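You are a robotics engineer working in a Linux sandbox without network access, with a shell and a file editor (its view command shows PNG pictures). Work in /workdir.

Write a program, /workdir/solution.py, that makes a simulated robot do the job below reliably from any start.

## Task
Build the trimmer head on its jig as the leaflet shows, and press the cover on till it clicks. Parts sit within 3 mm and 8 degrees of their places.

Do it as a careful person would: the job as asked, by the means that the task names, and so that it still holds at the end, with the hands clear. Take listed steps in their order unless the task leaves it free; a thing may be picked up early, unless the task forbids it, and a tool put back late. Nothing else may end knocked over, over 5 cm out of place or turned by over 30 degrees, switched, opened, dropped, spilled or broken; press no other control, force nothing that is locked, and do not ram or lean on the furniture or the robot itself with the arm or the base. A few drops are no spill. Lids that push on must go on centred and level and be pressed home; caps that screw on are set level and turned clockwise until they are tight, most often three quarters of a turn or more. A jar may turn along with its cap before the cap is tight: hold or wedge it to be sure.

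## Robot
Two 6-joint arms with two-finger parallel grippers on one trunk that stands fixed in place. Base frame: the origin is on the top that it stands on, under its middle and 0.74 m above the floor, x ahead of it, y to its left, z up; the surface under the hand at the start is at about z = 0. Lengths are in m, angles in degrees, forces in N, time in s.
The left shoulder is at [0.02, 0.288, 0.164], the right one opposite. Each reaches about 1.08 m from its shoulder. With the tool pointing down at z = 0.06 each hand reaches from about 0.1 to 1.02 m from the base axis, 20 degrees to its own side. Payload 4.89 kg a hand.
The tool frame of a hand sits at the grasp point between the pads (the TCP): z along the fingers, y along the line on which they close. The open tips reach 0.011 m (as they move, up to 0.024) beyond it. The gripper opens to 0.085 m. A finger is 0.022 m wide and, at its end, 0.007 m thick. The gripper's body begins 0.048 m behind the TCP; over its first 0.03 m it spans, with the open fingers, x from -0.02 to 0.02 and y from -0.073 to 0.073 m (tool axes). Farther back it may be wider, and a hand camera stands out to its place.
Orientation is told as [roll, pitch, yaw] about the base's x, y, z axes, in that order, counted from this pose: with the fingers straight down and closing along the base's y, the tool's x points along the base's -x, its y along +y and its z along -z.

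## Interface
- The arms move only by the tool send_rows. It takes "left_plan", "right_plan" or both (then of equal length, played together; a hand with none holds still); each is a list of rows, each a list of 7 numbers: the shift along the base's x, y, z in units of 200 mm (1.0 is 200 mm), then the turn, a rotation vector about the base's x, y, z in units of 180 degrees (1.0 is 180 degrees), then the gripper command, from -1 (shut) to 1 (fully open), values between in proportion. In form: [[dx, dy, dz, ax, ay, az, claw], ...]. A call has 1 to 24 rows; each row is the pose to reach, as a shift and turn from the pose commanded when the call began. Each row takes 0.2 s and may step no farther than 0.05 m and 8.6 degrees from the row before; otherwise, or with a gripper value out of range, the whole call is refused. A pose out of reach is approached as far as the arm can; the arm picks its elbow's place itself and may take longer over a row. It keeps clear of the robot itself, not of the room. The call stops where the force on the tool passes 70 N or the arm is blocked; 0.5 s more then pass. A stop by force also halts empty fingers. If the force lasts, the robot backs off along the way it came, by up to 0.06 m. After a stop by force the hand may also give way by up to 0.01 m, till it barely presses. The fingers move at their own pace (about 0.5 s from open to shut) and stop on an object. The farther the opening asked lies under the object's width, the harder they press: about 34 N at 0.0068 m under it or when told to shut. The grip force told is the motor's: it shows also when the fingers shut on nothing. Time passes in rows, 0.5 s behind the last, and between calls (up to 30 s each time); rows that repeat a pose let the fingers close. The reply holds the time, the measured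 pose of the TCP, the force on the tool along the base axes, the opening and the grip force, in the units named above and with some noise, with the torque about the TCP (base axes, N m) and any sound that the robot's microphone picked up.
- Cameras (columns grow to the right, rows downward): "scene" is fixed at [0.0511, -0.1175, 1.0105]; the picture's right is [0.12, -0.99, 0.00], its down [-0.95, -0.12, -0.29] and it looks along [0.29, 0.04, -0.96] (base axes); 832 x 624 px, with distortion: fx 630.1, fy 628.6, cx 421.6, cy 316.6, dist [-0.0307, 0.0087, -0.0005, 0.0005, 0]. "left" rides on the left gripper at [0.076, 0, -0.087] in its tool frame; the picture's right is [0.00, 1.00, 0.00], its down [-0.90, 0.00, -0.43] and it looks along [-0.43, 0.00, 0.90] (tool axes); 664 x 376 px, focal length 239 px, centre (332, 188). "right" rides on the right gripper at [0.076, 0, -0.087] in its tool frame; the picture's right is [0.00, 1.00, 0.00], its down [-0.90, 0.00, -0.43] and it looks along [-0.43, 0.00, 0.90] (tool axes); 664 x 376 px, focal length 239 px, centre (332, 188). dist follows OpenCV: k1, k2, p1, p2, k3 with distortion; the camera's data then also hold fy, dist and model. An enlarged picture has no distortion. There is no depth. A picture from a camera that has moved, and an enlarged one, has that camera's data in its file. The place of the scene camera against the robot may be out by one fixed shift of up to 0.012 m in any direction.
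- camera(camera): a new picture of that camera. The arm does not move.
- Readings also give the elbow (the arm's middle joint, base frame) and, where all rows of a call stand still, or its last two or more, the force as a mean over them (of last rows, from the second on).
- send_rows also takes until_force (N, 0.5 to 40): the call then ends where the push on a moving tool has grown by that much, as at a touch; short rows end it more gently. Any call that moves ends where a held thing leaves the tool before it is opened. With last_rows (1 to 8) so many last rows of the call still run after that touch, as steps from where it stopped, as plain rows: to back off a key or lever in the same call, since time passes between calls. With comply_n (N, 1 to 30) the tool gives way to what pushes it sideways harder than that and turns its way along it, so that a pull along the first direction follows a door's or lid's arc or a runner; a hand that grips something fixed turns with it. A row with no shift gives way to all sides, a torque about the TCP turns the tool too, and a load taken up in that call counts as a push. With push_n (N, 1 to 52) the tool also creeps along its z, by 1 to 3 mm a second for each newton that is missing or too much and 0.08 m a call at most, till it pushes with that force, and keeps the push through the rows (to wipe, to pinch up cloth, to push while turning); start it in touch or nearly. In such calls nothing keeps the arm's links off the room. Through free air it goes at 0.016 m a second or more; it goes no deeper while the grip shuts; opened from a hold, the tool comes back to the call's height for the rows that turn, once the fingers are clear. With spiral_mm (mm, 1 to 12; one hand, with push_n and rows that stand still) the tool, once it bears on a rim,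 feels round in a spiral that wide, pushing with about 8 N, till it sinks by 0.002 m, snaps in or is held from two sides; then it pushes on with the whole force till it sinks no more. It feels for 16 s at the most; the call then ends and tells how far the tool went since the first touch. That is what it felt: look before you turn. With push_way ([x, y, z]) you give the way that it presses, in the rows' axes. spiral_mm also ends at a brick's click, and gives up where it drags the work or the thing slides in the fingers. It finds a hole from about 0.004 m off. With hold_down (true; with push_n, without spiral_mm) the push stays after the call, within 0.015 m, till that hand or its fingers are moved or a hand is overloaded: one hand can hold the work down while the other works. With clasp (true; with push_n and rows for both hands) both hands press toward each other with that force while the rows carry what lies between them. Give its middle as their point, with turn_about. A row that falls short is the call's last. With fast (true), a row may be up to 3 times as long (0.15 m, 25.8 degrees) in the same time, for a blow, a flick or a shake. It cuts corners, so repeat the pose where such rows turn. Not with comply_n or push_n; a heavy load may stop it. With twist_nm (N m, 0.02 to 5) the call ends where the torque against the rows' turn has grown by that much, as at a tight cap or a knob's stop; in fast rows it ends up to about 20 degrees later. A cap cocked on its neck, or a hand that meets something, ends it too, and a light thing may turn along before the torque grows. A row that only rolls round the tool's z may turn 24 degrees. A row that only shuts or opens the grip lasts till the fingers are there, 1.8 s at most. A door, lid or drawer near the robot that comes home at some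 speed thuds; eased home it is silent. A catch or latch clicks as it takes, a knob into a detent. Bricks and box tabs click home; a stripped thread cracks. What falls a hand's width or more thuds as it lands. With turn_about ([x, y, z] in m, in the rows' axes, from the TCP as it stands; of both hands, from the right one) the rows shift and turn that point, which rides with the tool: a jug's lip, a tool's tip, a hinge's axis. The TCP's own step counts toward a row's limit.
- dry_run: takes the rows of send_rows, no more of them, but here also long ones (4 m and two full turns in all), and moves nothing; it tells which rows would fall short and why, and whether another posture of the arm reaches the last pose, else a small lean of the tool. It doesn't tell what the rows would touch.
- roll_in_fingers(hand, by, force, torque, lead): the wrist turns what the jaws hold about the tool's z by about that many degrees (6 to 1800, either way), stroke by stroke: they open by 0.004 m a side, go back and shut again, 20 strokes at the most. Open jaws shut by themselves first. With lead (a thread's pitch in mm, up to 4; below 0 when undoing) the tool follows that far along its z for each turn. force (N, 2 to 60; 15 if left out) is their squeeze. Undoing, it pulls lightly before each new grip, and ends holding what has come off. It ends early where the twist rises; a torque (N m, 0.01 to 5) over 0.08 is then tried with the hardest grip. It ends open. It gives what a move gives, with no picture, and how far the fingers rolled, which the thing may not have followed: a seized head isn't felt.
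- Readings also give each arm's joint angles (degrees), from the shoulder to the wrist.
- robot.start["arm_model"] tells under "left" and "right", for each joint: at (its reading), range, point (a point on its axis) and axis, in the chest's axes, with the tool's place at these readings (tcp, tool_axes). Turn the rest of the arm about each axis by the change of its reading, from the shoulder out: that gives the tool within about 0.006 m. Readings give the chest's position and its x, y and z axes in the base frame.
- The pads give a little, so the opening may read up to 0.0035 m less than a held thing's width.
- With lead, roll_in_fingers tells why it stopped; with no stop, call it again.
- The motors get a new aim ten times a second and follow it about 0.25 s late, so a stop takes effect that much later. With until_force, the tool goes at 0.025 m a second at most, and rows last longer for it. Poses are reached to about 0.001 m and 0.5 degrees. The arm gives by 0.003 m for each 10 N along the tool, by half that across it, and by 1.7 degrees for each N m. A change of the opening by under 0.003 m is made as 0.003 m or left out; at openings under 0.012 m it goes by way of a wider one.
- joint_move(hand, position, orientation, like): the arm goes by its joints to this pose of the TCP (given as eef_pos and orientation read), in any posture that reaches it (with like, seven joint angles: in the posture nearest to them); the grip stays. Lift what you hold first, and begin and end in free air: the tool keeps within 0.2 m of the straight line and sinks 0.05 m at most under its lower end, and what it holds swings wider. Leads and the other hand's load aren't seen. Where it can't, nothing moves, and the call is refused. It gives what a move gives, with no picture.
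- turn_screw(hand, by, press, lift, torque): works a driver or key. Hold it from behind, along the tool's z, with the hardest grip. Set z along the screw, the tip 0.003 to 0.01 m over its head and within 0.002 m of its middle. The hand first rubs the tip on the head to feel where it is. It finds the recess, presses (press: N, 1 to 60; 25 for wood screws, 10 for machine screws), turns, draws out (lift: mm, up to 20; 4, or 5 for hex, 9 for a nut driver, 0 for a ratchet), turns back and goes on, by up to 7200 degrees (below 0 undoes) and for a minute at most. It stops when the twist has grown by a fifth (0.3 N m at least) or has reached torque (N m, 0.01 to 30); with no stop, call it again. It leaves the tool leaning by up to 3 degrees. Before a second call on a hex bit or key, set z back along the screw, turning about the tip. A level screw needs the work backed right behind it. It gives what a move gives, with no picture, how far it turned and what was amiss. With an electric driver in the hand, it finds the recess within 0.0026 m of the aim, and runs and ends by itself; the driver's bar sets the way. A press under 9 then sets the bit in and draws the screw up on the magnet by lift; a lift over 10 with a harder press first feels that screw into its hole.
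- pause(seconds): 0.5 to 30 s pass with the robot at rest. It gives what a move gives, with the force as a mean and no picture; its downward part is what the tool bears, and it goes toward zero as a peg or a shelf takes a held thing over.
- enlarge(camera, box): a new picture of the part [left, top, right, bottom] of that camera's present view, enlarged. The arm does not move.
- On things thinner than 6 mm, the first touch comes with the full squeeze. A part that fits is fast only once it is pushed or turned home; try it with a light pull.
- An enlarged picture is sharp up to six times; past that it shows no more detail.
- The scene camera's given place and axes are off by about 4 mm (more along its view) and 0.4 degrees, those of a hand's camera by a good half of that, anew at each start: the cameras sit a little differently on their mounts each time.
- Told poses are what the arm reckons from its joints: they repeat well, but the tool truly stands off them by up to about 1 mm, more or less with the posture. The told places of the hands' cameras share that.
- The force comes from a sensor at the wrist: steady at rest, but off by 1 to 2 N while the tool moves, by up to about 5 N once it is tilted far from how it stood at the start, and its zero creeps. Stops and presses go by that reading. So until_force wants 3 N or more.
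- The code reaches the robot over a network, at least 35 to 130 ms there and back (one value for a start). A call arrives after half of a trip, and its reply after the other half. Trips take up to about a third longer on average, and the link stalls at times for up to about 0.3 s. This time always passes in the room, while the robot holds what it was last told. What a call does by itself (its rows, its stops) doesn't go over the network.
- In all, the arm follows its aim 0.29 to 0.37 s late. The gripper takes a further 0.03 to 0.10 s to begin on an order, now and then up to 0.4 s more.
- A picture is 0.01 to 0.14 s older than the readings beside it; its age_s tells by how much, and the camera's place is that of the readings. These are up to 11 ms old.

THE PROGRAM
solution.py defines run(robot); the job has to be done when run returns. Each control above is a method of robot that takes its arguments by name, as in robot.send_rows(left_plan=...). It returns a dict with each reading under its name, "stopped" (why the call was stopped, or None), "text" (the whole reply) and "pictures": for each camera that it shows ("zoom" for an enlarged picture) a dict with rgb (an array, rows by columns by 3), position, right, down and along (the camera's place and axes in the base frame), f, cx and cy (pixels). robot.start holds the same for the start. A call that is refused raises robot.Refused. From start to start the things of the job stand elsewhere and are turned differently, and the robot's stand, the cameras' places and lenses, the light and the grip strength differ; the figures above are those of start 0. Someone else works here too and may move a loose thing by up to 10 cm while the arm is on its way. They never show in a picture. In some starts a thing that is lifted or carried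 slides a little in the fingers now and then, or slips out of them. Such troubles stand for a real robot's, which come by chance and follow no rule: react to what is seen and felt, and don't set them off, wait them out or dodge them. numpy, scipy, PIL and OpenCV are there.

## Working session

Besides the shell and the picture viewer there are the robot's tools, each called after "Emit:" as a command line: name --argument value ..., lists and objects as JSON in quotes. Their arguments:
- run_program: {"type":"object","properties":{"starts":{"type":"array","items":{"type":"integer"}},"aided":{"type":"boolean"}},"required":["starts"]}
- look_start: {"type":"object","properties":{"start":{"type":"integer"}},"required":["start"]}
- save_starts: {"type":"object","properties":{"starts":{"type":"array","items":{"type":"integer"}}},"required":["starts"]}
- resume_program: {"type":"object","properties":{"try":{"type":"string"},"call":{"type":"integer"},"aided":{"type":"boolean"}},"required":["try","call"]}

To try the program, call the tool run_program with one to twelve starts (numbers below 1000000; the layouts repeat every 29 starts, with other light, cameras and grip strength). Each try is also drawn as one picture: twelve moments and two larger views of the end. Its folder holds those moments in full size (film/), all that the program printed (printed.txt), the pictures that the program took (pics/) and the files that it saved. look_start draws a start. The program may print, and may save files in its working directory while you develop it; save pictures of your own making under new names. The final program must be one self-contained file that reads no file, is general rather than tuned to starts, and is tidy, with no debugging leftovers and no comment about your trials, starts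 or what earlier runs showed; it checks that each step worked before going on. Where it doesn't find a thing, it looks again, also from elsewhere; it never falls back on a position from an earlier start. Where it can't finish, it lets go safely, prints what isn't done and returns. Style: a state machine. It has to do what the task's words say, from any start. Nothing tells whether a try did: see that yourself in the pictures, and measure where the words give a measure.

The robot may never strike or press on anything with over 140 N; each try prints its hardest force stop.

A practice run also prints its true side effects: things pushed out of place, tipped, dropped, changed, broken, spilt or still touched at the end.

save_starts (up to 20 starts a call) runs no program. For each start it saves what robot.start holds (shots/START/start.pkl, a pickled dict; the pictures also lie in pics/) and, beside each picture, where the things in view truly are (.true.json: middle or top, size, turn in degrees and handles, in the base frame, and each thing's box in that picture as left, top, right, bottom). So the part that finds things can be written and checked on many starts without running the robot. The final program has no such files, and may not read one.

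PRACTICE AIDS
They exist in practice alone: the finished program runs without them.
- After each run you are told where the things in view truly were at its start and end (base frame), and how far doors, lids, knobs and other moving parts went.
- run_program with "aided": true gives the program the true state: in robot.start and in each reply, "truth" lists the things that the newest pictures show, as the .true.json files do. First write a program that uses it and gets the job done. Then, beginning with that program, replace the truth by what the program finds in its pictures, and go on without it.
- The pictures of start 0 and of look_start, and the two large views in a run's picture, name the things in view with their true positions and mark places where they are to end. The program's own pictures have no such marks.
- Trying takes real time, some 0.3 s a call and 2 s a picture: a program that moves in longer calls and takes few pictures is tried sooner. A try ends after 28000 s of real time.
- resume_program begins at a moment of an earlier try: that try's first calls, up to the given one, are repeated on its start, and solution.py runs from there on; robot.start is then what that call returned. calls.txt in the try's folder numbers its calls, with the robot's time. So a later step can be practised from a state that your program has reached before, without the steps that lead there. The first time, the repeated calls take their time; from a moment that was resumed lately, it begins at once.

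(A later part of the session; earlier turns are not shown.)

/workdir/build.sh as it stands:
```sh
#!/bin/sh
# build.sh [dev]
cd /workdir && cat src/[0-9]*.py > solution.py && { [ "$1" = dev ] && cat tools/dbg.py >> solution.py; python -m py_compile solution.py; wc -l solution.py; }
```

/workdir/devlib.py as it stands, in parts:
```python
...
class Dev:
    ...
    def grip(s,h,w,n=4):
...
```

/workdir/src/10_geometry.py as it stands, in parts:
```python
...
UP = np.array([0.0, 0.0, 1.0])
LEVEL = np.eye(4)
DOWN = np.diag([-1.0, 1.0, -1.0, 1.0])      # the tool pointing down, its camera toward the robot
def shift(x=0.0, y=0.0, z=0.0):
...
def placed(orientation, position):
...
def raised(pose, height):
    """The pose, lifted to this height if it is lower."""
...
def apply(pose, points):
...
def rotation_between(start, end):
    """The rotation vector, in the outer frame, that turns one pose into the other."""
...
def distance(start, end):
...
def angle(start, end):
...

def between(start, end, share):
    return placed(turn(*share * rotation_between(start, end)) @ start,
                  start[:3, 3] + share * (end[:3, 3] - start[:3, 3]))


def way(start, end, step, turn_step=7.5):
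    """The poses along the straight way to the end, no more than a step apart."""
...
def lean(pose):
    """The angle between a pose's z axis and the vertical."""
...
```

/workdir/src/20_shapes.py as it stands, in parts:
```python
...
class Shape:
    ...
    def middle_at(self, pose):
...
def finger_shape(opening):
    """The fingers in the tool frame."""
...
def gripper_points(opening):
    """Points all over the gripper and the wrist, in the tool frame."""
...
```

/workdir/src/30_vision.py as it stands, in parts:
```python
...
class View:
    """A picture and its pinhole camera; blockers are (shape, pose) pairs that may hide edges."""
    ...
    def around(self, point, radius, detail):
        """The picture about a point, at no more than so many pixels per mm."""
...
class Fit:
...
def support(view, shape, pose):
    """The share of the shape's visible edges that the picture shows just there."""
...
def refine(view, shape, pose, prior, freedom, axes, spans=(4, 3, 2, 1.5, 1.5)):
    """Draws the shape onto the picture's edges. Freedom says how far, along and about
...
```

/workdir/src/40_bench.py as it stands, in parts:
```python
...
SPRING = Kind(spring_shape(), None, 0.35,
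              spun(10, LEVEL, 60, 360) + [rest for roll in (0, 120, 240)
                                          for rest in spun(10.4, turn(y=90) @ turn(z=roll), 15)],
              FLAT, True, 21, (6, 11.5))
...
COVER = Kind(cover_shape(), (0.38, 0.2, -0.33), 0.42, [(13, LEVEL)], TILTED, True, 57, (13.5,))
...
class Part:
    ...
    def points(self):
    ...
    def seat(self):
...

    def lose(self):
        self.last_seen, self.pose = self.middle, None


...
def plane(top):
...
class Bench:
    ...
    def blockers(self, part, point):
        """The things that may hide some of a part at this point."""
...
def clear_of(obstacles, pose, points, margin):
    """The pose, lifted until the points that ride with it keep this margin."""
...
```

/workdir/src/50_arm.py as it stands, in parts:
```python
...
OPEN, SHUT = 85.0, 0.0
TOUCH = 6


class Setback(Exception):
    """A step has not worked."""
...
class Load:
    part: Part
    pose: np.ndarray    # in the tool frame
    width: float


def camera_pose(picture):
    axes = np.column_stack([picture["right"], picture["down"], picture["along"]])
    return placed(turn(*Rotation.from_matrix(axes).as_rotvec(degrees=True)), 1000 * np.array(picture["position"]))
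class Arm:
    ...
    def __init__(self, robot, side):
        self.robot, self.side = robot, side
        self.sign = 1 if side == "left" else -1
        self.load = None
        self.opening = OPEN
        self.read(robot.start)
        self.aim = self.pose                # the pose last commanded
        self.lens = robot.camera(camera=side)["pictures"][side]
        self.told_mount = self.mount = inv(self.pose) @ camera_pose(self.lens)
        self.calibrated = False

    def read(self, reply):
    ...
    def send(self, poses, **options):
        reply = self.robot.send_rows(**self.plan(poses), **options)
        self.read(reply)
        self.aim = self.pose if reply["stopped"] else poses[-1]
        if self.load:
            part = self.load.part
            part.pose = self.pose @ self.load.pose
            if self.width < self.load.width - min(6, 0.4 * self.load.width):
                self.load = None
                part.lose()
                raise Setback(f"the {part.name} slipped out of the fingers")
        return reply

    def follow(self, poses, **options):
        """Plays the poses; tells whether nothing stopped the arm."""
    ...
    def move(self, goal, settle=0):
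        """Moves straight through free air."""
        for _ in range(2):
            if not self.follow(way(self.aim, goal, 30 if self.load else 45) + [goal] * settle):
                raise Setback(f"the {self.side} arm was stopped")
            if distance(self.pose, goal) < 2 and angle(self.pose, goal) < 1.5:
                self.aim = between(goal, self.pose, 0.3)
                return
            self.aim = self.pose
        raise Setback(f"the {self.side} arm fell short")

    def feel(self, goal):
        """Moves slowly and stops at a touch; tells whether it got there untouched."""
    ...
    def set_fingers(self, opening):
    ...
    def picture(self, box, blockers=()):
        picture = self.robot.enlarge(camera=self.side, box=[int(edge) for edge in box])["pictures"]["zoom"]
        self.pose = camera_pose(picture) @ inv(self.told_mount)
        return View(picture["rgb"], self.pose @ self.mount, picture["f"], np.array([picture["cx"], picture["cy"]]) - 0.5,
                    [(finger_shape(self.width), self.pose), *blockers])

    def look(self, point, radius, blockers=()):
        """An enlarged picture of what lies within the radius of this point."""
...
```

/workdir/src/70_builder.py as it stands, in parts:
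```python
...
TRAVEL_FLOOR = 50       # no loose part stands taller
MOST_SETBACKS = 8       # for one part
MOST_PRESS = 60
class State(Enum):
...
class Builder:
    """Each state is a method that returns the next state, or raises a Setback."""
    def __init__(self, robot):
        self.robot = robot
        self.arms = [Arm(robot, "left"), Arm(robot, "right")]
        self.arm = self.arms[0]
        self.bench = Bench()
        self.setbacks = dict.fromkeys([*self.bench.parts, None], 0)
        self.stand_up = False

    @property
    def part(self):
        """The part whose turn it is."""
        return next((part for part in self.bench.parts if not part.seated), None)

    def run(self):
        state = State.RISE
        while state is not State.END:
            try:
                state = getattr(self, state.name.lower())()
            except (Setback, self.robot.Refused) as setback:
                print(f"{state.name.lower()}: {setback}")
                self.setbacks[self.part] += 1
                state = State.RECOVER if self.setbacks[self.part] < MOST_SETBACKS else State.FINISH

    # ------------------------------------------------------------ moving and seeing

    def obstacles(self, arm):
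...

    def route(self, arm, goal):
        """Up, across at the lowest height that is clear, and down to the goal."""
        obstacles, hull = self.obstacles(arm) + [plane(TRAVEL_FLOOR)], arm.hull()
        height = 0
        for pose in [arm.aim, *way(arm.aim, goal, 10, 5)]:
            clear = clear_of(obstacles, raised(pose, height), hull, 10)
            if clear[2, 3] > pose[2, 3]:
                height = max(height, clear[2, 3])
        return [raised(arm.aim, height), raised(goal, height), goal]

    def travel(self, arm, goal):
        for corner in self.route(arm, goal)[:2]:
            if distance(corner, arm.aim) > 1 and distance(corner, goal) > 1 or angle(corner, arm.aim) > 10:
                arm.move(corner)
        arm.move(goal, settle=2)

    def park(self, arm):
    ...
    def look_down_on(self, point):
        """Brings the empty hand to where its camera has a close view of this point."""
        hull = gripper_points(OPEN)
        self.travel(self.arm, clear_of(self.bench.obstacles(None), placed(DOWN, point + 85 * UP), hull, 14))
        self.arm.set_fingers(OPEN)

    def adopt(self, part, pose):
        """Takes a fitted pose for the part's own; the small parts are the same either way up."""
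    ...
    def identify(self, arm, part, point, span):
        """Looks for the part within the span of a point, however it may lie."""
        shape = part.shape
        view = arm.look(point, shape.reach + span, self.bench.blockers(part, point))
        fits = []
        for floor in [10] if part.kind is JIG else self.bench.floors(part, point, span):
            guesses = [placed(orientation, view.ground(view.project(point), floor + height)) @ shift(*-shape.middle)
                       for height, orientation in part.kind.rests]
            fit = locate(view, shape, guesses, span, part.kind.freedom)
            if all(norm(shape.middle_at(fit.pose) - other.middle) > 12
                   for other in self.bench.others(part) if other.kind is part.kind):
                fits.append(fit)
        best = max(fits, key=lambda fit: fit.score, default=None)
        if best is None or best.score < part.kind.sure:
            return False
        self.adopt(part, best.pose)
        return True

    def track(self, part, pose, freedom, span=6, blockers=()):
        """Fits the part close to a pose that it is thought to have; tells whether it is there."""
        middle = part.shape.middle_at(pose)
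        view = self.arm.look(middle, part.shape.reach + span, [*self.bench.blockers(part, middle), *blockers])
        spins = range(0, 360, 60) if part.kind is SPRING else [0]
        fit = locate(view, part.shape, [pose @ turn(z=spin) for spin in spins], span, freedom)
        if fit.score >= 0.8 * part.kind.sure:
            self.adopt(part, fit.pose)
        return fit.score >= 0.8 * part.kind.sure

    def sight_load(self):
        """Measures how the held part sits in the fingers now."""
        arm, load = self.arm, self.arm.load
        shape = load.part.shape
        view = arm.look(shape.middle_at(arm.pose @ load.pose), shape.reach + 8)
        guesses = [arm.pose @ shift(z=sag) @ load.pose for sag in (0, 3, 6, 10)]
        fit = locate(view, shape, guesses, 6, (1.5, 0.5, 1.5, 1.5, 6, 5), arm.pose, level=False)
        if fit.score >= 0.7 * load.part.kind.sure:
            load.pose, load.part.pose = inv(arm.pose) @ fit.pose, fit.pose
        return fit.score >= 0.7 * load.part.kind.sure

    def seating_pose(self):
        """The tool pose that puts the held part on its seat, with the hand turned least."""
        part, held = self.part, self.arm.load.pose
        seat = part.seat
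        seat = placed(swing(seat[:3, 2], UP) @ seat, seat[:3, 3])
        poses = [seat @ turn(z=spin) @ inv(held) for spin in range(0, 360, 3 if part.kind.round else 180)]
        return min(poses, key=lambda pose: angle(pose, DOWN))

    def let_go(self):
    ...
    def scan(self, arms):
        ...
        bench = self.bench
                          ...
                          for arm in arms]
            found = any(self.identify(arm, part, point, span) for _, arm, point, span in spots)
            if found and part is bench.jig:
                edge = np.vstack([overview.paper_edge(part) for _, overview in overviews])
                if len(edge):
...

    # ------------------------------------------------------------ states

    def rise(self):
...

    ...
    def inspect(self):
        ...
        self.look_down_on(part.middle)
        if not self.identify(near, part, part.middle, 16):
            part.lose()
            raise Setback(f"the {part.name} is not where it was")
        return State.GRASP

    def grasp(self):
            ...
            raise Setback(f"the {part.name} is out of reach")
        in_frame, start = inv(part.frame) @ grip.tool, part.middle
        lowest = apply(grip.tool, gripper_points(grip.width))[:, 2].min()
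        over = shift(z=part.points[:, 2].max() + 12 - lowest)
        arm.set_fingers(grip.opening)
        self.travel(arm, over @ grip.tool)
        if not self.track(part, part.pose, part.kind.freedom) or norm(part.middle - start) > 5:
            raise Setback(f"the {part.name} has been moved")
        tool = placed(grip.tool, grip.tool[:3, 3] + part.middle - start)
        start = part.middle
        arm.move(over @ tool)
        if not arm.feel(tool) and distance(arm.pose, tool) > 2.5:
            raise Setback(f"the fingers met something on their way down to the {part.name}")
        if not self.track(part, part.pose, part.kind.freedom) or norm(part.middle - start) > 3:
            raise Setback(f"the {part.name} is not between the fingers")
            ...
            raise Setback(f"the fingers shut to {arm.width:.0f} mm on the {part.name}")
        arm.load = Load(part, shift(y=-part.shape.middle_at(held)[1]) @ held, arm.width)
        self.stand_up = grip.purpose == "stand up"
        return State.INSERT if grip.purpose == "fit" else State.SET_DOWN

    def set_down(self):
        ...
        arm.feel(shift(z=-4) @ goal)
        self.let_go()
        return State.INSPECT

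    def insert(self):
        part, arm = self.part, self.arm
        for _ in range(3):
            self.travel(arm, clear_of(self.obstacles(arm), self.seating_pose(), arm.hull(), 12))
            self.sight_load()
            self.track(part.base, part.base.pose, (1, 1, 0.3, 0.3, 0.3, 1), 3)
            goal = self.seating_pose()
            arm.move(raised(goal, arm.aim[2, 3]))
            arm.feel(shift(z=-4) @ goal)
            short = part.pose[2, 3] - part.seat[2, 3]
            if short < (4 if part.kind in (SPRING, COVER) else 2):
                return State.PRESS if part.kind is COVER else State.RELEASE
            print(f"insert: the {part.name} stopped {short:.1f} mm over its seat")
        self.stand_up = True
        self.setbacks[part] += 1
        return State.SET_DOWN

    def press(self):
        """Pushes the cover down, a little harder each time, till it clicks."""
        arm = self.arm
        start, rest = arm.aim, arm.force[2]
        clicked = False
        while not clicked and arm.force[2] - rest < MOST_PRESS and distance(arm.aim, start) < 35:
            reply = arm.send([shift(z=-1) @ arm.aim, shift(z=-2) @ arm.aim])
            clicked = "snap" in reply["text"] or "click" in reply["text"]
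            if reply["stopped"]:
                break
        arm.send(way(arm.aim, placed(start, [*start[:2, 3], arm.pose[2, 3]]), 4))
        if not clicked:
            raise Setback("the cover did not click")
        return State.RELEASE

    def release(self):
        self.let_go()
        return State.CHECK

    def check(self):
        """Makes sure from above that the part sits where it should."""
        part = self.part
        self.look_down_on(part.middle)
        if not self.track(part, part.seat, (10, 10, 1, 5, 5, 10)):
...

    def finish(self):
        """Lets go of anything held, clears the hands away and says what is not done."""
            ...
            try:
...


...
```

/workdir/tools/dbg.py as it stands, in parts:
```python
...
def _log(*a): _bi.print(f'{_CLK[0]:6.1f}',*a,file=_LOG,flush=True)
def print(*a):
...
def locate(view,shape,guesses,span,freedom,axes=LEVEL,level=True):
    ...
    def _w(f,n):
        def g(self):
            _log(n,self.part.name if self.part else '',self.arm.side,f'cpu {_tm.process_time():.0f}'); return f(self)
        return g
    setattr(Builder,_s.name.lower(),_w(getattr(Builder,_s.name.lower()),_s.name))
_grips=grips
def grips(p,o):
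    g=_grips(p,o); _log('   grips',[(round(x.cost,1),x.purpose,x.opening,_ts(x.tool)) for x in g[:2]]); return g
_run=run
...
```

```bash
cd /workdir && python - <<'EOF'
import re
def sub(path, old, new):
    s=open(path).read(); assert s.count(old)==1,(path,old,s.count(old)); open(path,'w').write(s.replace(old,new))

sub('src/10_geometry.py','''def between(start, end, share):''','''def close(start, end, far, turned):
    return distance(start, end) < far and angle(start, end) < turned


def between(start, end, share):''')

sub('src/40_bench.py','''    def lose(self):''','''    @property
    def on_seat(self):
        off = inv(self.seat) @ self.pose
        twist = 0 if self.kind.round else np.degrees(np.arcsin(abs(off[1, 0])))
        return norm(self.shape.middle_at(off) - self.shape.middle) < 2.5 and max(lean(off), twist) < 6

    def lose(self):''')

a='src/50_arm.py'
sub(a,'''    part: Part
    pose: np.ndarray    # in the tool frame
    width: float
''','''    part: Part
    taken: np.ndarray   # its pose in the tool frame when the fingers shut
    pose: np.ndarray    # the same, as last seen
    width: float
    misses: int = 0     # how often it has missed its seat
    clicked: bool = False
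''')
sub(a,'''        self.told_mount = self.mount = inv(self.pose) @ camera_pose(self.lens)''','''        self.mount = inv(self.pose) @ camera_pose(self.lens)''')
sub(a,'''        if self.load:
            part = self.load.part
            part.pose = self.pose @ self.load.pose
            if self.width < self.load.width - min(6, 0.4 * self.load.width):
                self.load = None
                part.lose()
                raise Setback(f"the {part.name} slipped out of the fingers")
        return reply
''','''        if load := self.load:
            load.part.pose = self.pose @ load.pose
            load.clicked |= "snap" in reply["text"] or "click" in reply["text"]
            if "left the tool" in str(reply["stopped"]) or self.width < load.width - min(6, 0.4 * load.width):
                self.load = None
                load.part.lose()
                self.set_fingers(load.width + 10)
                raise Setback(f"the {load.part.name} slipped out of the fingers")
        return reply
''')
sub(a,'''            if distance(self.pose, goal) < 2 and angle(self.pose, goal) < 1.5:''','''            if close(self.pose, goal, 2, 1.5):''')
sub(a,'''        self.pose = camera_pose(picture) @ inv(self.told_mount)
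        return View(picture["rgb"], self.pose @ self.mount, picture["f"], np.array([picture["cx"], picture["cy"]]) - 0.5,
                    [(finger_shape(self.width), self.pose), *blockers])''','''        centre = np.array([picture["cx"], picture["cy"]]) - 0.5
        fingers = finger_shape(self.width - PAD_BULGE)
        return View(picture["rgb"], self.pose @ self.mount, picture["f"], centre, [(fingers, self.pose), *blockers])''')
sub(a,'''TOUCH = 6
''','''TOUCH = 6
PAD_BULGE = 1.6     # by this much the two pads hide the sides of what they hold
''')

b='src/70_builder.py'
sub(b,'''MOST_SETBACKS = 8       # for one part''','''MOST_SETBACKS = 10      # for one part''')
sub(b,'''        self.stand_up = False

    @property''','''        self.stand_up = False
        self.clicked = False

    @property''')
sub(b,'''        while state is not State.END:
            try:
                state = getattr(self, state.name.lower())()
            except (Setback, self.robot.Refused) as setback:
                print(f"{state.name.lower()}: {setback}")
                self.setbacks[self.part] += 1
                state = State.RECOVER if self.setbacks[self.part] < MOST_SETBACKS else State.FINISH
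''','''        while state is not State.END:
            if self.setbacks[self.part] >= MOST_SETBACKS:
                state = State.FINISH
            try:
                state = getattr(self, state.name.lower())()
            except (Setback, self.robot.Refused) as setback:
                print(f"{state.name.lower()}: {setback}")
                self.setbacks[self.part] += 1
                state = State.RECOVER
''')
sub(b,'''    def route(self, arm, goal):
        """Up, across at the lowest height that is clear, and down to the goal."""
        obstacles, hull = self.obstacles(arm) + [plane(TRAVEL_FLOOR)], arm.hull()
        height = 0
        for pose in [arm.aim, *way(arm.aim, goal, 10, 5)]:
            clear = clear_of(obstacles, raised(pose, height), hull, 10)
            if clear[2, 3] > pose[2, 3]:
                height = max(height, clear[2, 3])
        return [raised(arm.aim, height), raised(goal, height), goal]

    def travel(self, arm, goal):
        for corner in self.route(arm, goal)[:2]:
            if distance(corner, arm.aim) > 1 and distance(corner, goal) > 1 or angle(corner, arm.aim) > 10:
                arm.move(corner)
        arm.move(goal, settle=2)
''','''    def hover(self, arm, pose, hull=None):
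        """The pose, lifted till the hand and its load are clear of all that may be there."""
        obstacles = self.obstacles(arm) + [plane(TRAVEL_FLOOR)]
        return clear_of(obstacles, pose, arm.hull() if hull is None else hull, 15 if arm.load else 10)

    def route(self, arm, goal):
        """Up, across at the lowest height that is clear, and down to the goal."""
        hull, height = arm.hull(), 0
        for pose in [arm.aim, *way(arm.aim, goal, 10, 5)]:
            clear = self.hover(arm, raised(pose, height), hull)
            if clear[2, 3] > pose[2, 3]:
                height = max(height, clear[2, 3])
        return [raised(arm.aim, height), raised(goal, height), goal]

    def travel(self, arm, goal):
        for corner in self.route(arm, goal)[:2]:
            if not close(corner, arm.aim, 3, 2) and not close(corner, goal, 3, 2):
                arm.move(corner)
        arm.move(goal, settle=2)
''')
sub(b,'''        hull = gripper_points(OPEN)
        self.travel(self.arm, clear_of(self.bench.obstacles(None), placed(DOWN, point + 85 * UP), hull, 14))
''','''        self.travel(self.arm, self.hover(self.arm, placed(DOWN, point + 85 * UP), gripper_points(OPEN)))
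''')
sub(b,'''        """Looks for the part within the span of a point, however it may lie."""''','''        """The best fit of the part within the span of a point, however it may lie."""''')
sub(b,'''        fits = []
        for floor in [10]''','''        fits = [Fit(LEVEL, 0.0)]
        for floor in [10]''')
sub(b,'''        best = max(fits, key=lambda fit: fit.score, default=None)
        if best is None or best.score < part.kind.sure:
            return False
        self.adopt(part, best.pose)
        return True
''','''        return max(fits, key=lambda fit: fit.score)
''')
sub(b,'''    def track(self, part, pose, freedom, span=6, blockers=()):''','''    def track(self, part, pose, freedom, span=6):''')
sub(b,'''[*self.bench.blockers(part, middle), *blockers])''','''self.bench.blockers(part, middle))''')
s=open(b).read()
i=s.index('    def sight_load'); j=s.index('    def seating_pose')
s=s[:i]+'''    def sight_load(self):
        """Measures how the held part sits in the fingers now. It is taken to have slid
        straight down, unless another fit is clearly better or it has missed its seat."""
        arm, load = self.arm, self.arm.load
        shape = load.part.shape
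        guesses = [arm.pose @ shift(z=sag) @ load.taken for sag in np.arange(-3, 12.1, 0.5)]
        middle = shape.middle_at(guesses[len(guesses) // 3])
        view = arm.look(middle, shape.reach + 10)
        near = view.around(middle, shape.reach + 16, shape.detail)
        sunk = max(guesses, key=lambda guess: support(near, shape, guess))
        straight = refine(near, shape, sunk, sunk, (0.05, 0.3, 2, 0.3, 0.3, 1), arm.pose, (2, 1.5, 1.5))
        free = locate(view, shape, guesses[::6], 6, (1.5, 0.5, 1.5, 1.5, 6, 5), arm.pose, level=False)
        fit = free if load.misses or free.score > straight.score + 0.17 else straight
        if fit.score >= 0.7 * load.part.kind.sure:
            load.pose, load.part.pose = inv(arm.pose) @ fit.pose, fit.pose

'''+s[j:]
open(b,'w').write(s)
sub(b,'''            found = any(self.identify(arm, part, point, span) for _, arm, point, span in spots)
            if found and part is bench.jig:
''','''            best = Fit(LEVEL, 0.0)
            for _, arm, point, span in spots:
                if best.score < part.kind.sure + 0.1:
                    best = max(best, self.identify(arm, part, point, span), key=lambda fit: fit.score)
            if best.score >= part.kind.sure:
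                self.adopt(part, best.pose)
            if part is bench.jig and part.pose is not None:
''')
sub(b,'''        if not self.identify(near, part, part.middle, 16):
            part.lose()
            raise Setback(f"the {part.name} is not where it was")
        return State.GRASP
''','''        fit = self.identify(near, part, part.middle, 16)
        if fit.score < part.kind.sure:
            part.lose()
            raise Setback(f"the {part.name} is not where it was")
        self.adopt(part, fit.pose)
        return self.tick_off() if part.on_seat and (part.kind is not COVER or self.clicked) else State.GRASP
''')
sub(b,'''        in_frame, start = inv(part.frame) @ grip.tool, part.middle
        lowest = apply(grip.tool, gripper_points(grip.width))[:, 2].min()
        over = shift(z=part.points[:, 2].max() + 12 - lowest)
        arm.set_fingers(grip.opening)
        self.travel(arm, over @ grip.tool)
''','''        start = part.middle
        lowest = apply(grip.tool, gripper_points(grip.width))[:, 2].min()
        arm.set_fingers(grip.opening)
        self.travel(arm, self.hover(arm, shift(z=part.points[:, 2].max() + 12 - lowest) @ grip.tool))
''')
sub(b,'''        arm.move(over @ tool)
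''','''        arm.move(raised(tool, arm.aim[2, 3]))
''')
sub(b,'''        arm.load = Load(part, shift(y=-part.shape.middle_at(held)[1]) @ held, arm.width)
''','''        held = shift(y=-part.shape.middle_at(held)[1]) @ held
        arm.load = Load(part, held, held, arm.width)
''')
sub(b,'''        self.let_go()
        return State.INSPECT
''','''        self.let_go()
        self.setbacks[self.part] += 1
        return State.INSPECT
''')
s=open(b).read()
i=s.index('    def insert'); j=s.index('    def finish')
s=s[:i]+'''    def insert(self):
        """Lowers the part onto its seat and tells from the height of the touch whether it went in."""
        part, arm = self.part, self.arm
        self.travel(arm, self.hover(arm, self.seating_pose()))
        self.sight_load()
        self.track(part.base, part.base.pose, (1, 1, 0.3, 0.3, 0.3, 1), 3)
        goal = self.seating_pose()
        arm.move(raised(goal, arm.aim[2, 3]))
        touched = not arm.feel(shift(z=-6) @ goal)
        short = part.pose[2, 3] - part.seat[2, 3]
        if not touched or short > (4 if part.kind in (SPRING, COVER) else 2.5):
            arm.load.misses += 1
            raise Setback(f"the {part.name} stopped {short:.1f} mm from its seat")
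        return State.PRESS if part.kind is COVER else State.RELEASE

    def press(self):
        """Pushes the cover down, a little harder each time, till it clicks."""
        arm, load = self.arm, self.arm.load
        start, rest = arm.aim, arm.force[2]
        while not load.clicked and arm.force[2] - rest < MOST_PRESS and distance(arm.aim, start) < 35:
            if not arm.follow(way(arm.aim, shift(z=-2) @ arm.aim, 1.5)):
                break
        self.clicked = load.clicked
        arm.follow(way(arm.aim, placed(start, [*start[:2, 3], arm.pose[2, 3]]), 4))
        if not load.clicked:
            load.misses += 1
            raise Setback("the cover did not click")
        return State.RELEASE

    def release(self):
        self.let_go()
        return State.CHECK

    def check(self):
        """Makes sure from above that the part sits where it should."""
        part = self.part
        self.look_down_on(part.middle)
        if not self.track(part, part.seat, (10, 10, 1, 3, 3, 30)) or not part.on_seat:
            raise Setback(f"the {part.name} is not on its seat")
        return self.tick_off()

    def recover(self):
        """Backs off upward and takes the step up again."""
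        arm, load = self.arm, self.arm.load
        if load and load.clicked and load.part.kind is COVER:
            return State.RELEASE
        arm.move(self.hover(arm, arm.aim))
        if load:
            return State.SET_DOWN if self.stand_up or lean(load.part.pose) > 45 or load.misses > 1 else State.INSERT
        return self.next_part()

'''+s[j:]
s=s.replace('''    # ------------------------------------------------------------ states
''','''    def tick_off(self):
        print(f"the {self.part.name} is in place")
        self.part.seated = True
        return self.next_part()

    def next_part(self):
        if self.part is None:
            return State.FINISH
        return State.SEARCH if self.part.pose is None else State.INSPECT

    # ------------------------------------------------------------ states
''')
open(b,'w').write(s)

d='tools/dbg.py'
sub(d,'''            _log(n,self.part.name''','''            if _CLK[0]>900 and n!='FINISH': _bi.print('DEV CAP'); return State.FINISH
            _log(n,self.part.name''')
sub(d,'''_grips=grips''','''_sl=Builder.sight_load
def _sl2(self):
    _sl(self); l=self.arm.load; S=l.part.shape
    _log('   load',l.part.name,'taken',S.middle_at(l.taken),'slid',S.middle_at(l.pose)-S.middle_at(l.taken),'turned',rotation_between(l.taken,l.pose))
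Builder.sight_load=_sl2
_grips=grips''')
sub(d,"[(round(x.cost,1),x.purpose","[(round(float(x.cost),1),x.purpose")
EOF
./build.sh dev; grep -n "snap\|PRESS" -A0 runs/008_start42/log.txt | cut -c1-200; grep -h -o "heard: [a-z ]*" runs/008_*/log.txt | sort | uniq -c
```

```text
1314 solution.py
2375:2408.0 PRESS cover right cpu 101
--
2379:2412.8    r n2  at [375.9   0.3  98.6] rv[ 0.1  0.2 -0.2] err[ 0.3 -0.2  6.6] w 56.8 F[-1.9 -1.8 18.1]  ['heard: snap']
      2 heard: snap
      1 heard: thud
```

Emit:
run_program --starts '[73,71,72,83,84,76,67,77,62,59,60,61]'

```text
start 73: the program ran to its end; ended at 268 s after 241 calls; force stops 0; side effects: none; picture: runs/009_start73/film.png
truly, at the start (base frame, m): head housing middle [0.455, 0.265, 0.03], turned 43.0 degrees; line eyelet middle [0.303, 0.298, 0.021], turned -170.0 degrees; line eyelet middle [0.229, 0.162, 0.01], turned 72.0 degrees; feed spring middle [0.244, 0.064, 0.01], turned 2.0 degrees; wound spool middle [0.425, -0.09, 0.028], turned -90.0 degrees; bump knob middle [0.323, -0.26, 0.025], turned 43.0 degrees; head cover middle [0.458, -0.245, 0.022], turned -141.0 degrees; head leaflet middle [0.645, 0.05, 0.133], turned -90.0 degrees; head jig middle [0.375, 0.05, 0.029], turned -90.0 degrees; head kit board middle [0.375, 0.05, 0.009], turned -90.0 degrees
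truly, at the end (base frame, m): head housing middle [0.375, 0.05, 0.058], turned 90.0 degrees; line eyelet middle [0.376, 0.006, 0.063], turned -90.0 degrees; line eyelet middle [0.376, 0.093, 0.063], turned 90.0 degrees; wound spool middle [0.376, 0.05, 0.067], turned -90.0 degrees; bump knob middle [0.375, 0.05, 0.088], turned 43.0 degrees; head cover middle [0.375, 0.05, 0.078], turned -126.0 degrees; towel middle [0.338, 0.604, 0.022], its own corners [[0.307, 0.686, 0.003], [0.23, 0.609, 0.008], [0.449, 0.548, 0.003], [0.395, 0.674, 0.021]], 25% lying open
137 insert: the second eyelet stopped 3.5 mm from its seat
268 the head is built and its cover has clicked

start 71: the program ran to its end; ended at 252 s after 206 calls; force stops 0; side effects: none; picture: runs/009_start71/film.png
truly, at the start (base frame, m): head housing middle [0.419, 0.192, 0.03], turned -107.0 degrees; line eyelet middle [0.308, 0.259, 0.021], turned 125.0 degrees; line eyelet middle [0.278, 0.067, 0.021], turned 112.0 degrees; feed spring middle [0.236, -0.102, 0.01], turned 90.0 degrees; wound spool middle [0.375, -0.151, 0.028], turned -164.0 degrees; bump knob middle [0.351, -0.239, 0.025], turned 95.0 degrees; head cover middle [0.402, -0.355, 0.019], turned 93.0 degrees; head leaflet middle [0.627, 0.045, 0.133], turned -88.0 degrees; head jig middle [0.375, 0.0, 0.029], turned -90.0 degrees; head kit board middle [0.375, 0.0, 0.009], turned -90.0 degrees
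truly, at the end (base frame, m): head housing middle [0.375, 0.0, 0.058], turned -89.0 degrees; line eyelet middle [0.376, -0.043, 0.063], turned 91.0 degrees; wound spool middle [0.375, 0.0, 0.067], turned -163.0 degrees; bump knob middle [0.376, 0.0, 0.088], turned 95.0 degrees; head cover middle [0.375, 0.0, 0.078], turned 95.0 degrees; towel middle [0.338, 0.554, 0.022], its own corners [[0.307, 0.636, 0.003], [0.23, 0.559, 0.008], [0.449, 0.498, 0.003], [0.395, 0.624, 0.021]], 25% lying open
252 the head is built and its cover has clicked

start 72: the program ran to its end; ended at 241 s after 201 calls; force stops 0; side effects: none; picture: runs/009_start72/film.png
truly, at the start (base frame, m): head housing middle [0.421, 0.203, 0.03], turned 92.0 degrees; line eyelet middle [0.33, 0.235, 0.021], turned 38.0 degrees; line eyelet middle [0.333, 0.1, 0.021], turned -178.0 degrees; feed spring middle [0.228, 0.024, 0.01], turned -90.0 degrees; wound spool middle [0.445, -0.167, 0.028], turned 113.0 degrees; bump knob middle [0.322, -0.162, 0.025], turned 145.0 degrees; head cover middle [0.418, -0.342, 0.021], turned -93.0 degrees; head leaflet middle [0.623, -0.107, 0.133], turned -93.0 degrees; head jig middle [0.375, 0.0, 0.029], turned -90.0 degrees; head kit board middle [0.375, 0.0, 0.009], turned -90.0 degrees
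truly, at the end (base frame, m): head housing middle [0.375, 0.0, 0.058], turned 91.0 degrees; line eyelet middle [0.376, -0.044, 0.063], turned 91.0 degrees; wound spool middle [0.376, 0.0, 0.067], turned 114.0 degrees; bump knob middle [0.376, 0.0, 0.088], turned 146.0 degrees; head cover middle [0.375, 0.0, 0.078], turned -92.0 degrees; towel middle [0.338, 0.554, 0.022], its own corners [[0.307, 0.636, 0.003], [0.23, 0.559, 0.008], [0.449, 0.498, 0.003], [0.395, 0.624, 0.021]], 25% lying open
241 the head is built and its cover has clicked

start 83: the program ran to its end; ended at 254 s after 243 calls; force stops 0; side effects: none; picture: runs/009_start83/film.png
truly, at the start (base frame, m): head housing middle [0.412, 0.213, 0.03], turned 112.0 degrees; line eyelet middle [0.213, 0.101, 0.021], turned 125.0 degrees; line eyelet middle [0.325, 0.277, 0.021], turned -28.0 degrees; feed spring middle [0.181, 0.026, 0.01], turned -92.0 degrees; wound spool middle [0.432, -0.14, 0.028], turned 18.0 degrees; bump knob middle [0.276, -0.201, 0.025], turned 130.0 degrees; head cover middle [0.404, -0.286, 0.023], turned 123.0 degrees; head leaflet middle [0.597, 0.009, 0.133], turned -91.0 degrees
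truly, at the end (base frame, m): head housing middle [0.326, 0.0, 0.058], turned 91.0 degrees; line eyelet middle [0.327, -0.044, 0.063], turned -90.0 degrees; bump knob middle [0.326, 0.001, 0.088], turned 130.0 degrees; head cover middle [0.326, 0.0, 0.078], turned 122.0 degrees; towel middle [0.288, 0.554, 0.022], its own corners [[0.257, 0.636, 0.003], [0.18, 0.559, 0.008], [0.399, 0.498, 0.003], [0.345, 0.624, 0.021]], 25% lying open
254 the head is built and its cover has clicked

start 84: the program ran to its end; ended at 244 s after 211 calls; force stops 0; side effects: none; picture: runs/009_start84/film.png
truly, at the start (base frame, m): head housing middle [0.465, 0.168, 0.03], turned 87.0 degrees; line eyelet middle [0.31, 0.288, 0.021], turned 162.0 degrees; line eyelet middle [0.298, 0.096, 0.021], turned 22.0 degrees; feed spring middle [0.231, -0.07, 0.01], turned -91.0 degrees; wound spool middle [0.477, -0.13, 0.028], turned 73.0 degrees; bump knob middle [0.288, -0.186, 0.025], turned 171.0 degrees; head cover middle [0.43, -0.295, 0.023], turned -111.0 degrees; head leaflet middle [0.646, -0.001, 0.133], turned -88.0 degrees; head jig middle [0.375, 0.0, 0.029], turned -90.0 degrees; head kit board middle [0.375, 0.0, 0.009], turned -90.0 degrees
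truly, at the end (base frame, m): head housing middle [0.375, -0.001, 0.058], turned 90.0 degrees; line eyelet middle [0.375, -0.044, 0.063], turned 91.0 degrees; wound spool middle [0.375, -0.001, 0.067], turned 74.0 degrees; bump knob middle [0.375, -0.001, 0.088], turned 172.0 degrees; head cover middle [0.375, -0.001, 0.078], turned -110.0 degrees
69 inspect: the second eyelet is not where it was
244 the head is built and its cover has clicked

start 76: the program ran to its end; ended at 272 s after 224 calls; force stops 0; side effects: none; picture: runs/009_start76/film.png
truly, at the start (base frame, m): head housing middle [0.4, 0.166, 0.03], turned -9.0 degrees; line eyelet middle [0.309, 0.266, 0.021], turned -17.0 degrees; line eyelet middle [0.219, 0.048, 0.021], turned 119.0 degrees; feed spring middle [0.169, -0.142, 0.01], turned 77.0 degrees; wound spool middle [0.451, -0.076, 0.027], turned -90.0 degrees; bump knob middle [0.273, -0.271, 0.025], turned 119.0 degrees; head cover middle [0.399, -0.273, 0.023], turned -70.0 degrees; head leaflet middle [0.595, 0.0, 0.133], turned -90.0 degrees
truly, at the end (base frame, m): head housing middle [0.325, 0.0, 0.058], turned -89.0 degrees; line eyelet middle [0.326, -0.044, 0.063], turned -90.0 degrees; wound spool middle [0.326, 0.0, 0.067], turned -92.0 degrees; bump knob middle [0.326, 0.0, 0.088], turned 117.0 degrees; head cover middle [0.325, 0.0, 0.078], turned -72.0 degrees; towel middle [0.288, 0.554, 0.022], its own corners [[0.257, 0.636, 0.003], [0.18, 0.559, 0.008], [0.399, 0.498, 0.003], [0.345, 0.624, 0.021]], 25% lying open
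32 insert: the housing slipped out of the fingers
60 insert: the housing slipped out of the fingers
272 the head is built and its cover has clicked

start 67: the program ran to its end; ended at 285 s after 260 calls; force stops 0; side effects: none; picture: runs/009_start67/film.png
truly, at the start (base frame, m): head housing middle [0.403, 0.145, 0.03], turned 94.0 degrees; line eyelet middle [0.436, 0.236, 0.021], turned -1.0 degrees; line eyelet middle [0.468, 0.222, 0.021], turned 56.0 degrees; feed spring middle [0.291, -0.157, 0.02], turned 82.0 degrees; wound spool middle [0.398, -0.13, 0.028], turned -115.0 degrees; bump knob middle [0.259, 0.054, 0.025], turned -107.0 degrees; head cover middle [0.448, -0.311, 0.022], turned -25.0 degrees; head leaflet middle [0.623, -0.005, 0.133], turned -91.0 degrees; head jig middle [0.375, 0.0, 0.029], turned -90.0 degrees; head kit board middle [0.375, 0.0, 0.009], turned -90.0 degrees; towel middle [0.338, 0.554, 0.022], its own corners [[0.307, 0.636, 0.003], [0.23, 0.559, 0.008], [0.449, 0.498, 0.003], [0.395, 0.624, 0.021]], 25% lying open
truly, at the end (base frame, m): head housing middle [0.376, 0.0, 0.058], turned 91.0 degrees; line eyelet middle [0.375, 0.044, 0.063], turned -90.0 degrees; line eyelet middle [0.376, -0.044, 0.063], turned 91.0 degrees; bump knob middle [0.376, 0.0, 0.088], turned -105.0 degrees; head cover middle [0.376, 0.0, 0.078], turned -26.0 degrees; towel middle [0.338, 0.554, 0.022], its own corners [[0.307, 0.636, 0.003], [0.23, 0.559, 0.008], [0.449, 0.498, 0.003], [0.395, 0.624, 0.021]], 25% lying open
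43 insert: the housing stopped 5.5 mm from its seat
57 inspect: the first eyelet is not where it was
74 inspect: the first eyelet is not where it was
94 inspect: the first eyelet is not where it was
285 the head is built and its cover has clicked

start 77: the program ran to its end; ended at 236 s after 201 calls; force stops 0; side effects: none; picture: runs/009_start77/film.png
truly, at the start (base frame, m): head housing middle [0.47, 0.266, 0.03], turned -115.0 degrees; line eyelet middle [0.288, 0.098, 0.021], turned -150.0 degrees; line eyelet middle [0.324, -0.05, 0.021], turned 128.0 degrees; feed spring middle [0.223, -0.044, 0.01], turned 12.0 degrees; wound spool middle [0.477, -0.107, 0.028], turned -144.0 degrees; bump knob middle [0.324, -0.203, 0.025], turned 14.0 degrees; head cover middle [0.479, -0.283, 0.019], turned -44.0 degrees; head leaflet middle [0.645, 0.05, 0.133], turned -90.0 degrees; head jig middle [0.375, 0.05, 0.029], turned -90.0 degrees; head kit board middle [0.375, 0.05, 0.009], turned -90.0 degrees
truly, at the end (base frame, m): head housing middle [0.376, 0.05, 0.058], turned -90.0 degrees; line eyelet middle [0.376, 0.006, 0.063], turned 90.0 degrees; wound spool middle [0.376, 0.051, 0.067], turned -145.0 degrees; bump knob middle [0.375, 0.051, 0.088], turned 14.0 degrees; head cover middle [0.376, 0.05, 0.078], turned -45.0 degrees; towel middle [0.338, 0.604, 0.022], its own corners [[0.307, 0.686, 0.003], [0.23, 0.609, 0.008], [0.449, 0.548, 0.003], [0.395, 0.674, 0.021]], 25% lying open
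136 insert: the spool slipped out of the fingers
236 the head is built and its cover has clicked

start 62: the program ran to its end; ended at 233 s after 188 calls; force stops 0; side effects: none; picture: runs/009_start62/film.png
truly, at the start (base frame, m): head housing middle [0.36, 0.155, 0.03], turned -90.0 degrees; line eyelet middle [0.265, 0.098, 0.021], turned -131.0 degrees; line eyelet middle [0.316, 0.233, 0.021], turned 39.0 degrees; feed spring middle [0.186, 0.037, 0.01], turned -154.0 degrees; wound spool middle [0.343, -0.211, 0.028], turned 17.0 degrees; bump knob middle [0.178, -0.18, 0.015], turned 149.0 degrees; head cover middle [0.376, -0.342, 0.021], turned -165.0 degrees; head leaflet middle [0.583, 0.013, 0.133], turned -95.0 degrees; head jig middle [0.325, 0.0, 0.029], turned -90.0 degrees; head kit board middle [0.325, 0.0, 0.009], turned -90.0 degrees
truly, at the end (base frame, m): head housing middle [0.325, 0.0, 0.058], turned -90.0 degrees; line eyelet middle [0.325, 0.043, 0.063], turned -90.0 degrees; line eyelet middle [0.325, -0.043, 0.063], turned 90.0 degrees; bump knob middle [0.325, 0.0, 0.088], turned 146.0 degrees; head cover middle [0.325, 0.0, 0.078], turned -166.0 degrees; towel middle [0.288, 0.554, 0.022], its own corners [[0.257, 0.636, 0.003], [0.18, 0.559, 0.008], [0.399, 0.498, 0.003], [0.345, 0.624, 0.021]], 25% lying open
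92 insert: the second eyelet stopped 3.1 mm from its seat
232 the head is built and its cover has clicked

start 59: the program ran to its end; ended at 207 s after 182 calls; force stops 0; side effects: none; picture: runs/009_start59/film.png
truly, at the start (base frame, m): head housing middle [0.406, 0.196, 0.03], turned -101.0 degrees; line eyelet middle [0.227, 0.121, 0.021], turned -24.0 degrees; line eyelet middle [0.314, 0.326, 0.021], turned -162.0 degrees; feed spring middle [0.166, -0.064, 0.01], turned 115.0 degrees; wound spool middle [0.375, -0.09, 0.028], turned -90.0 degrees; bump knob middle [0.306, -0.188, 0.025], turned 178.0 degrees; head cover middle [0.377, -0.299, 0.02], turned 71.0 degrees; head leaflet middle [0.597, 0.012, 0.133], turned -88.0 degrees; head jig middle [0.325, 0.05, 0.029], turned -90.0 degrees; head kit board middle [0.325, 0.05, 0.009], turned -90.0 degrees
truly, at the end (base frame, m): head housing middle [0.325, 0.05, 0.058], turned -90.0 degrees; line eyelet middle [0.326, 0.007, 0.063], turned -90.0 degrees; wound spool middle [0.326, 0.051, 0.067], turned -89.0 degrees; bump knob middle [0.326, 0.051, 0.088], turned 179.0 degrees; head cover middle [0.325, 0.05, 0.078], turned 72.0 degrees; towel middle [0.288, 0.604, 0.022], its own corners [[0.257, 0.686, 0.003], [0.18, 0.609, 0.008], [0.399, 0.548, 0.003], [0.345, 0.674, 0.021]], 25% lying open
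206 the head is built and its cover has clicked

start 60: the program ran to its end; ended at 217 s after 182 calls; force stops 0; side effects: none; picture: runs/009_start60/film.png
truly, at the start (base frame, m): head housing middle [0.405, 0.238, 0.03], turned -80.0 degrees; line eyelet middle [0.242, 0.129, 0.011], turned -165.0 degrees; line eyelet middle [0.361, 0.328, 0.021], turned -141.0 degrees; feed spring middle [0.228, -0.079, 0.01], turned 1.0 degrees; wound spool middle [0.425, -0.09, 0.028], turned -90.0 degrees; bump knob middle [0.333, -0.248, 0.025], turned -94.0 degrees; head cover middle [0.473, -0.246, 0.021], turned 68.0 degrees; head leaflet middle [0.635, 0.084, 0.133], turned -91.0 degrees; head jig middle [0.375, 0.05, 0.029], turned -90.0 degrees; head kit board middle [0.375, 0.05, 0.009], turned -90.0 degrees; towel middle [0.338, 0.604, 0.022], its own corners [[0.307, 0.686, 0.003], [0.23, 0.609, 0.008], [0.449, 0.548, 0.003], [0.395, 0.674, 0.021]], 25% lying open
truly, at the end (base frame, m): head housing middle [0.376, 0.05, 0.058], turned -90.0 degrees; line eyelet middle [0.376, 0.007, 0.063], turned -91.0 degrees; bump knob middle [0.376, 0.05, 0.088], turned -92.0 degrees; head cover middle [0.376, 0.05, 0.078], turned 100.0 degrees; towel middle [0.338, 0.604, 0.022], its own corners [[0.307, 0.686, 0.003], [0.23, 0.609, 0.008], [0.449, 0.548, 0.003], [0.395, 0.674, 0.021]], 25% lying open
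217 the head is built and its cover has clicked

start 61: the program ran to its end; ended at 212 s after 182 calls; force stops 0; side effects: none; picture: runs/009_start61/film.png
truly, at the start (base frame, m): head housing middle [0.41, 0.205, 0.03], turned -90.0 degrees; line eyelet middle [0.399, 0.279, 0.021], turned 13.0 degrees; line eyelet middle [0.259, 0.148, 0.021], turned -72.0 degrees; feed spring middle [0.239, 0.046, 0.01], turned 34.0 degrees; wound spool middle [0.425, -0.09, 0.028], turned -90.0 degrees; bump knob middle [0.315, -0.165, 0.025], turned -90.0 degrees; head cover middle [0.521, -0.235, 0.019], turned 7.0 degrees; head leaflet middle [0.616, 0.096, 0.133], turned -88.0 degrees; head jig middle [0.375, 0.05, 0.029], turned -90.0 degrees; head kit board middle [0.375, 0.05, 0.009], turned -90.0 degrees; towel middle [0.338, 0.604, 0.022], its own corners [[0.307, 0.686, 0.003], [0.23, 0.609, 0.008], [0.449, 0.548, 0.003], [0.395, 0.674, 0.021]], 25% lying open
truly, at the end (base frame, m): head housing middle [0.375, 0.05, 0.058], turned -90.0 degrees; line eyelet middle [0.375, 0.006, 0.063], turned -90.0 degrees; bump knob middle [0.375, 0.05, 0.088], turned -91.0 degrees; head cover middle [0.375, 0.05, 0.078], turned 6.0 degrees; towel middle [0.338, 0.604, 0.022], its own corners [[0.307, 0.686, 0.003], [0.23, 0.609, 0.008], [0.449, 0.548, 0.003], [0.395, 0.674, 0.021]], 25% lying open
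212 the head is built and its cover has clicked
```

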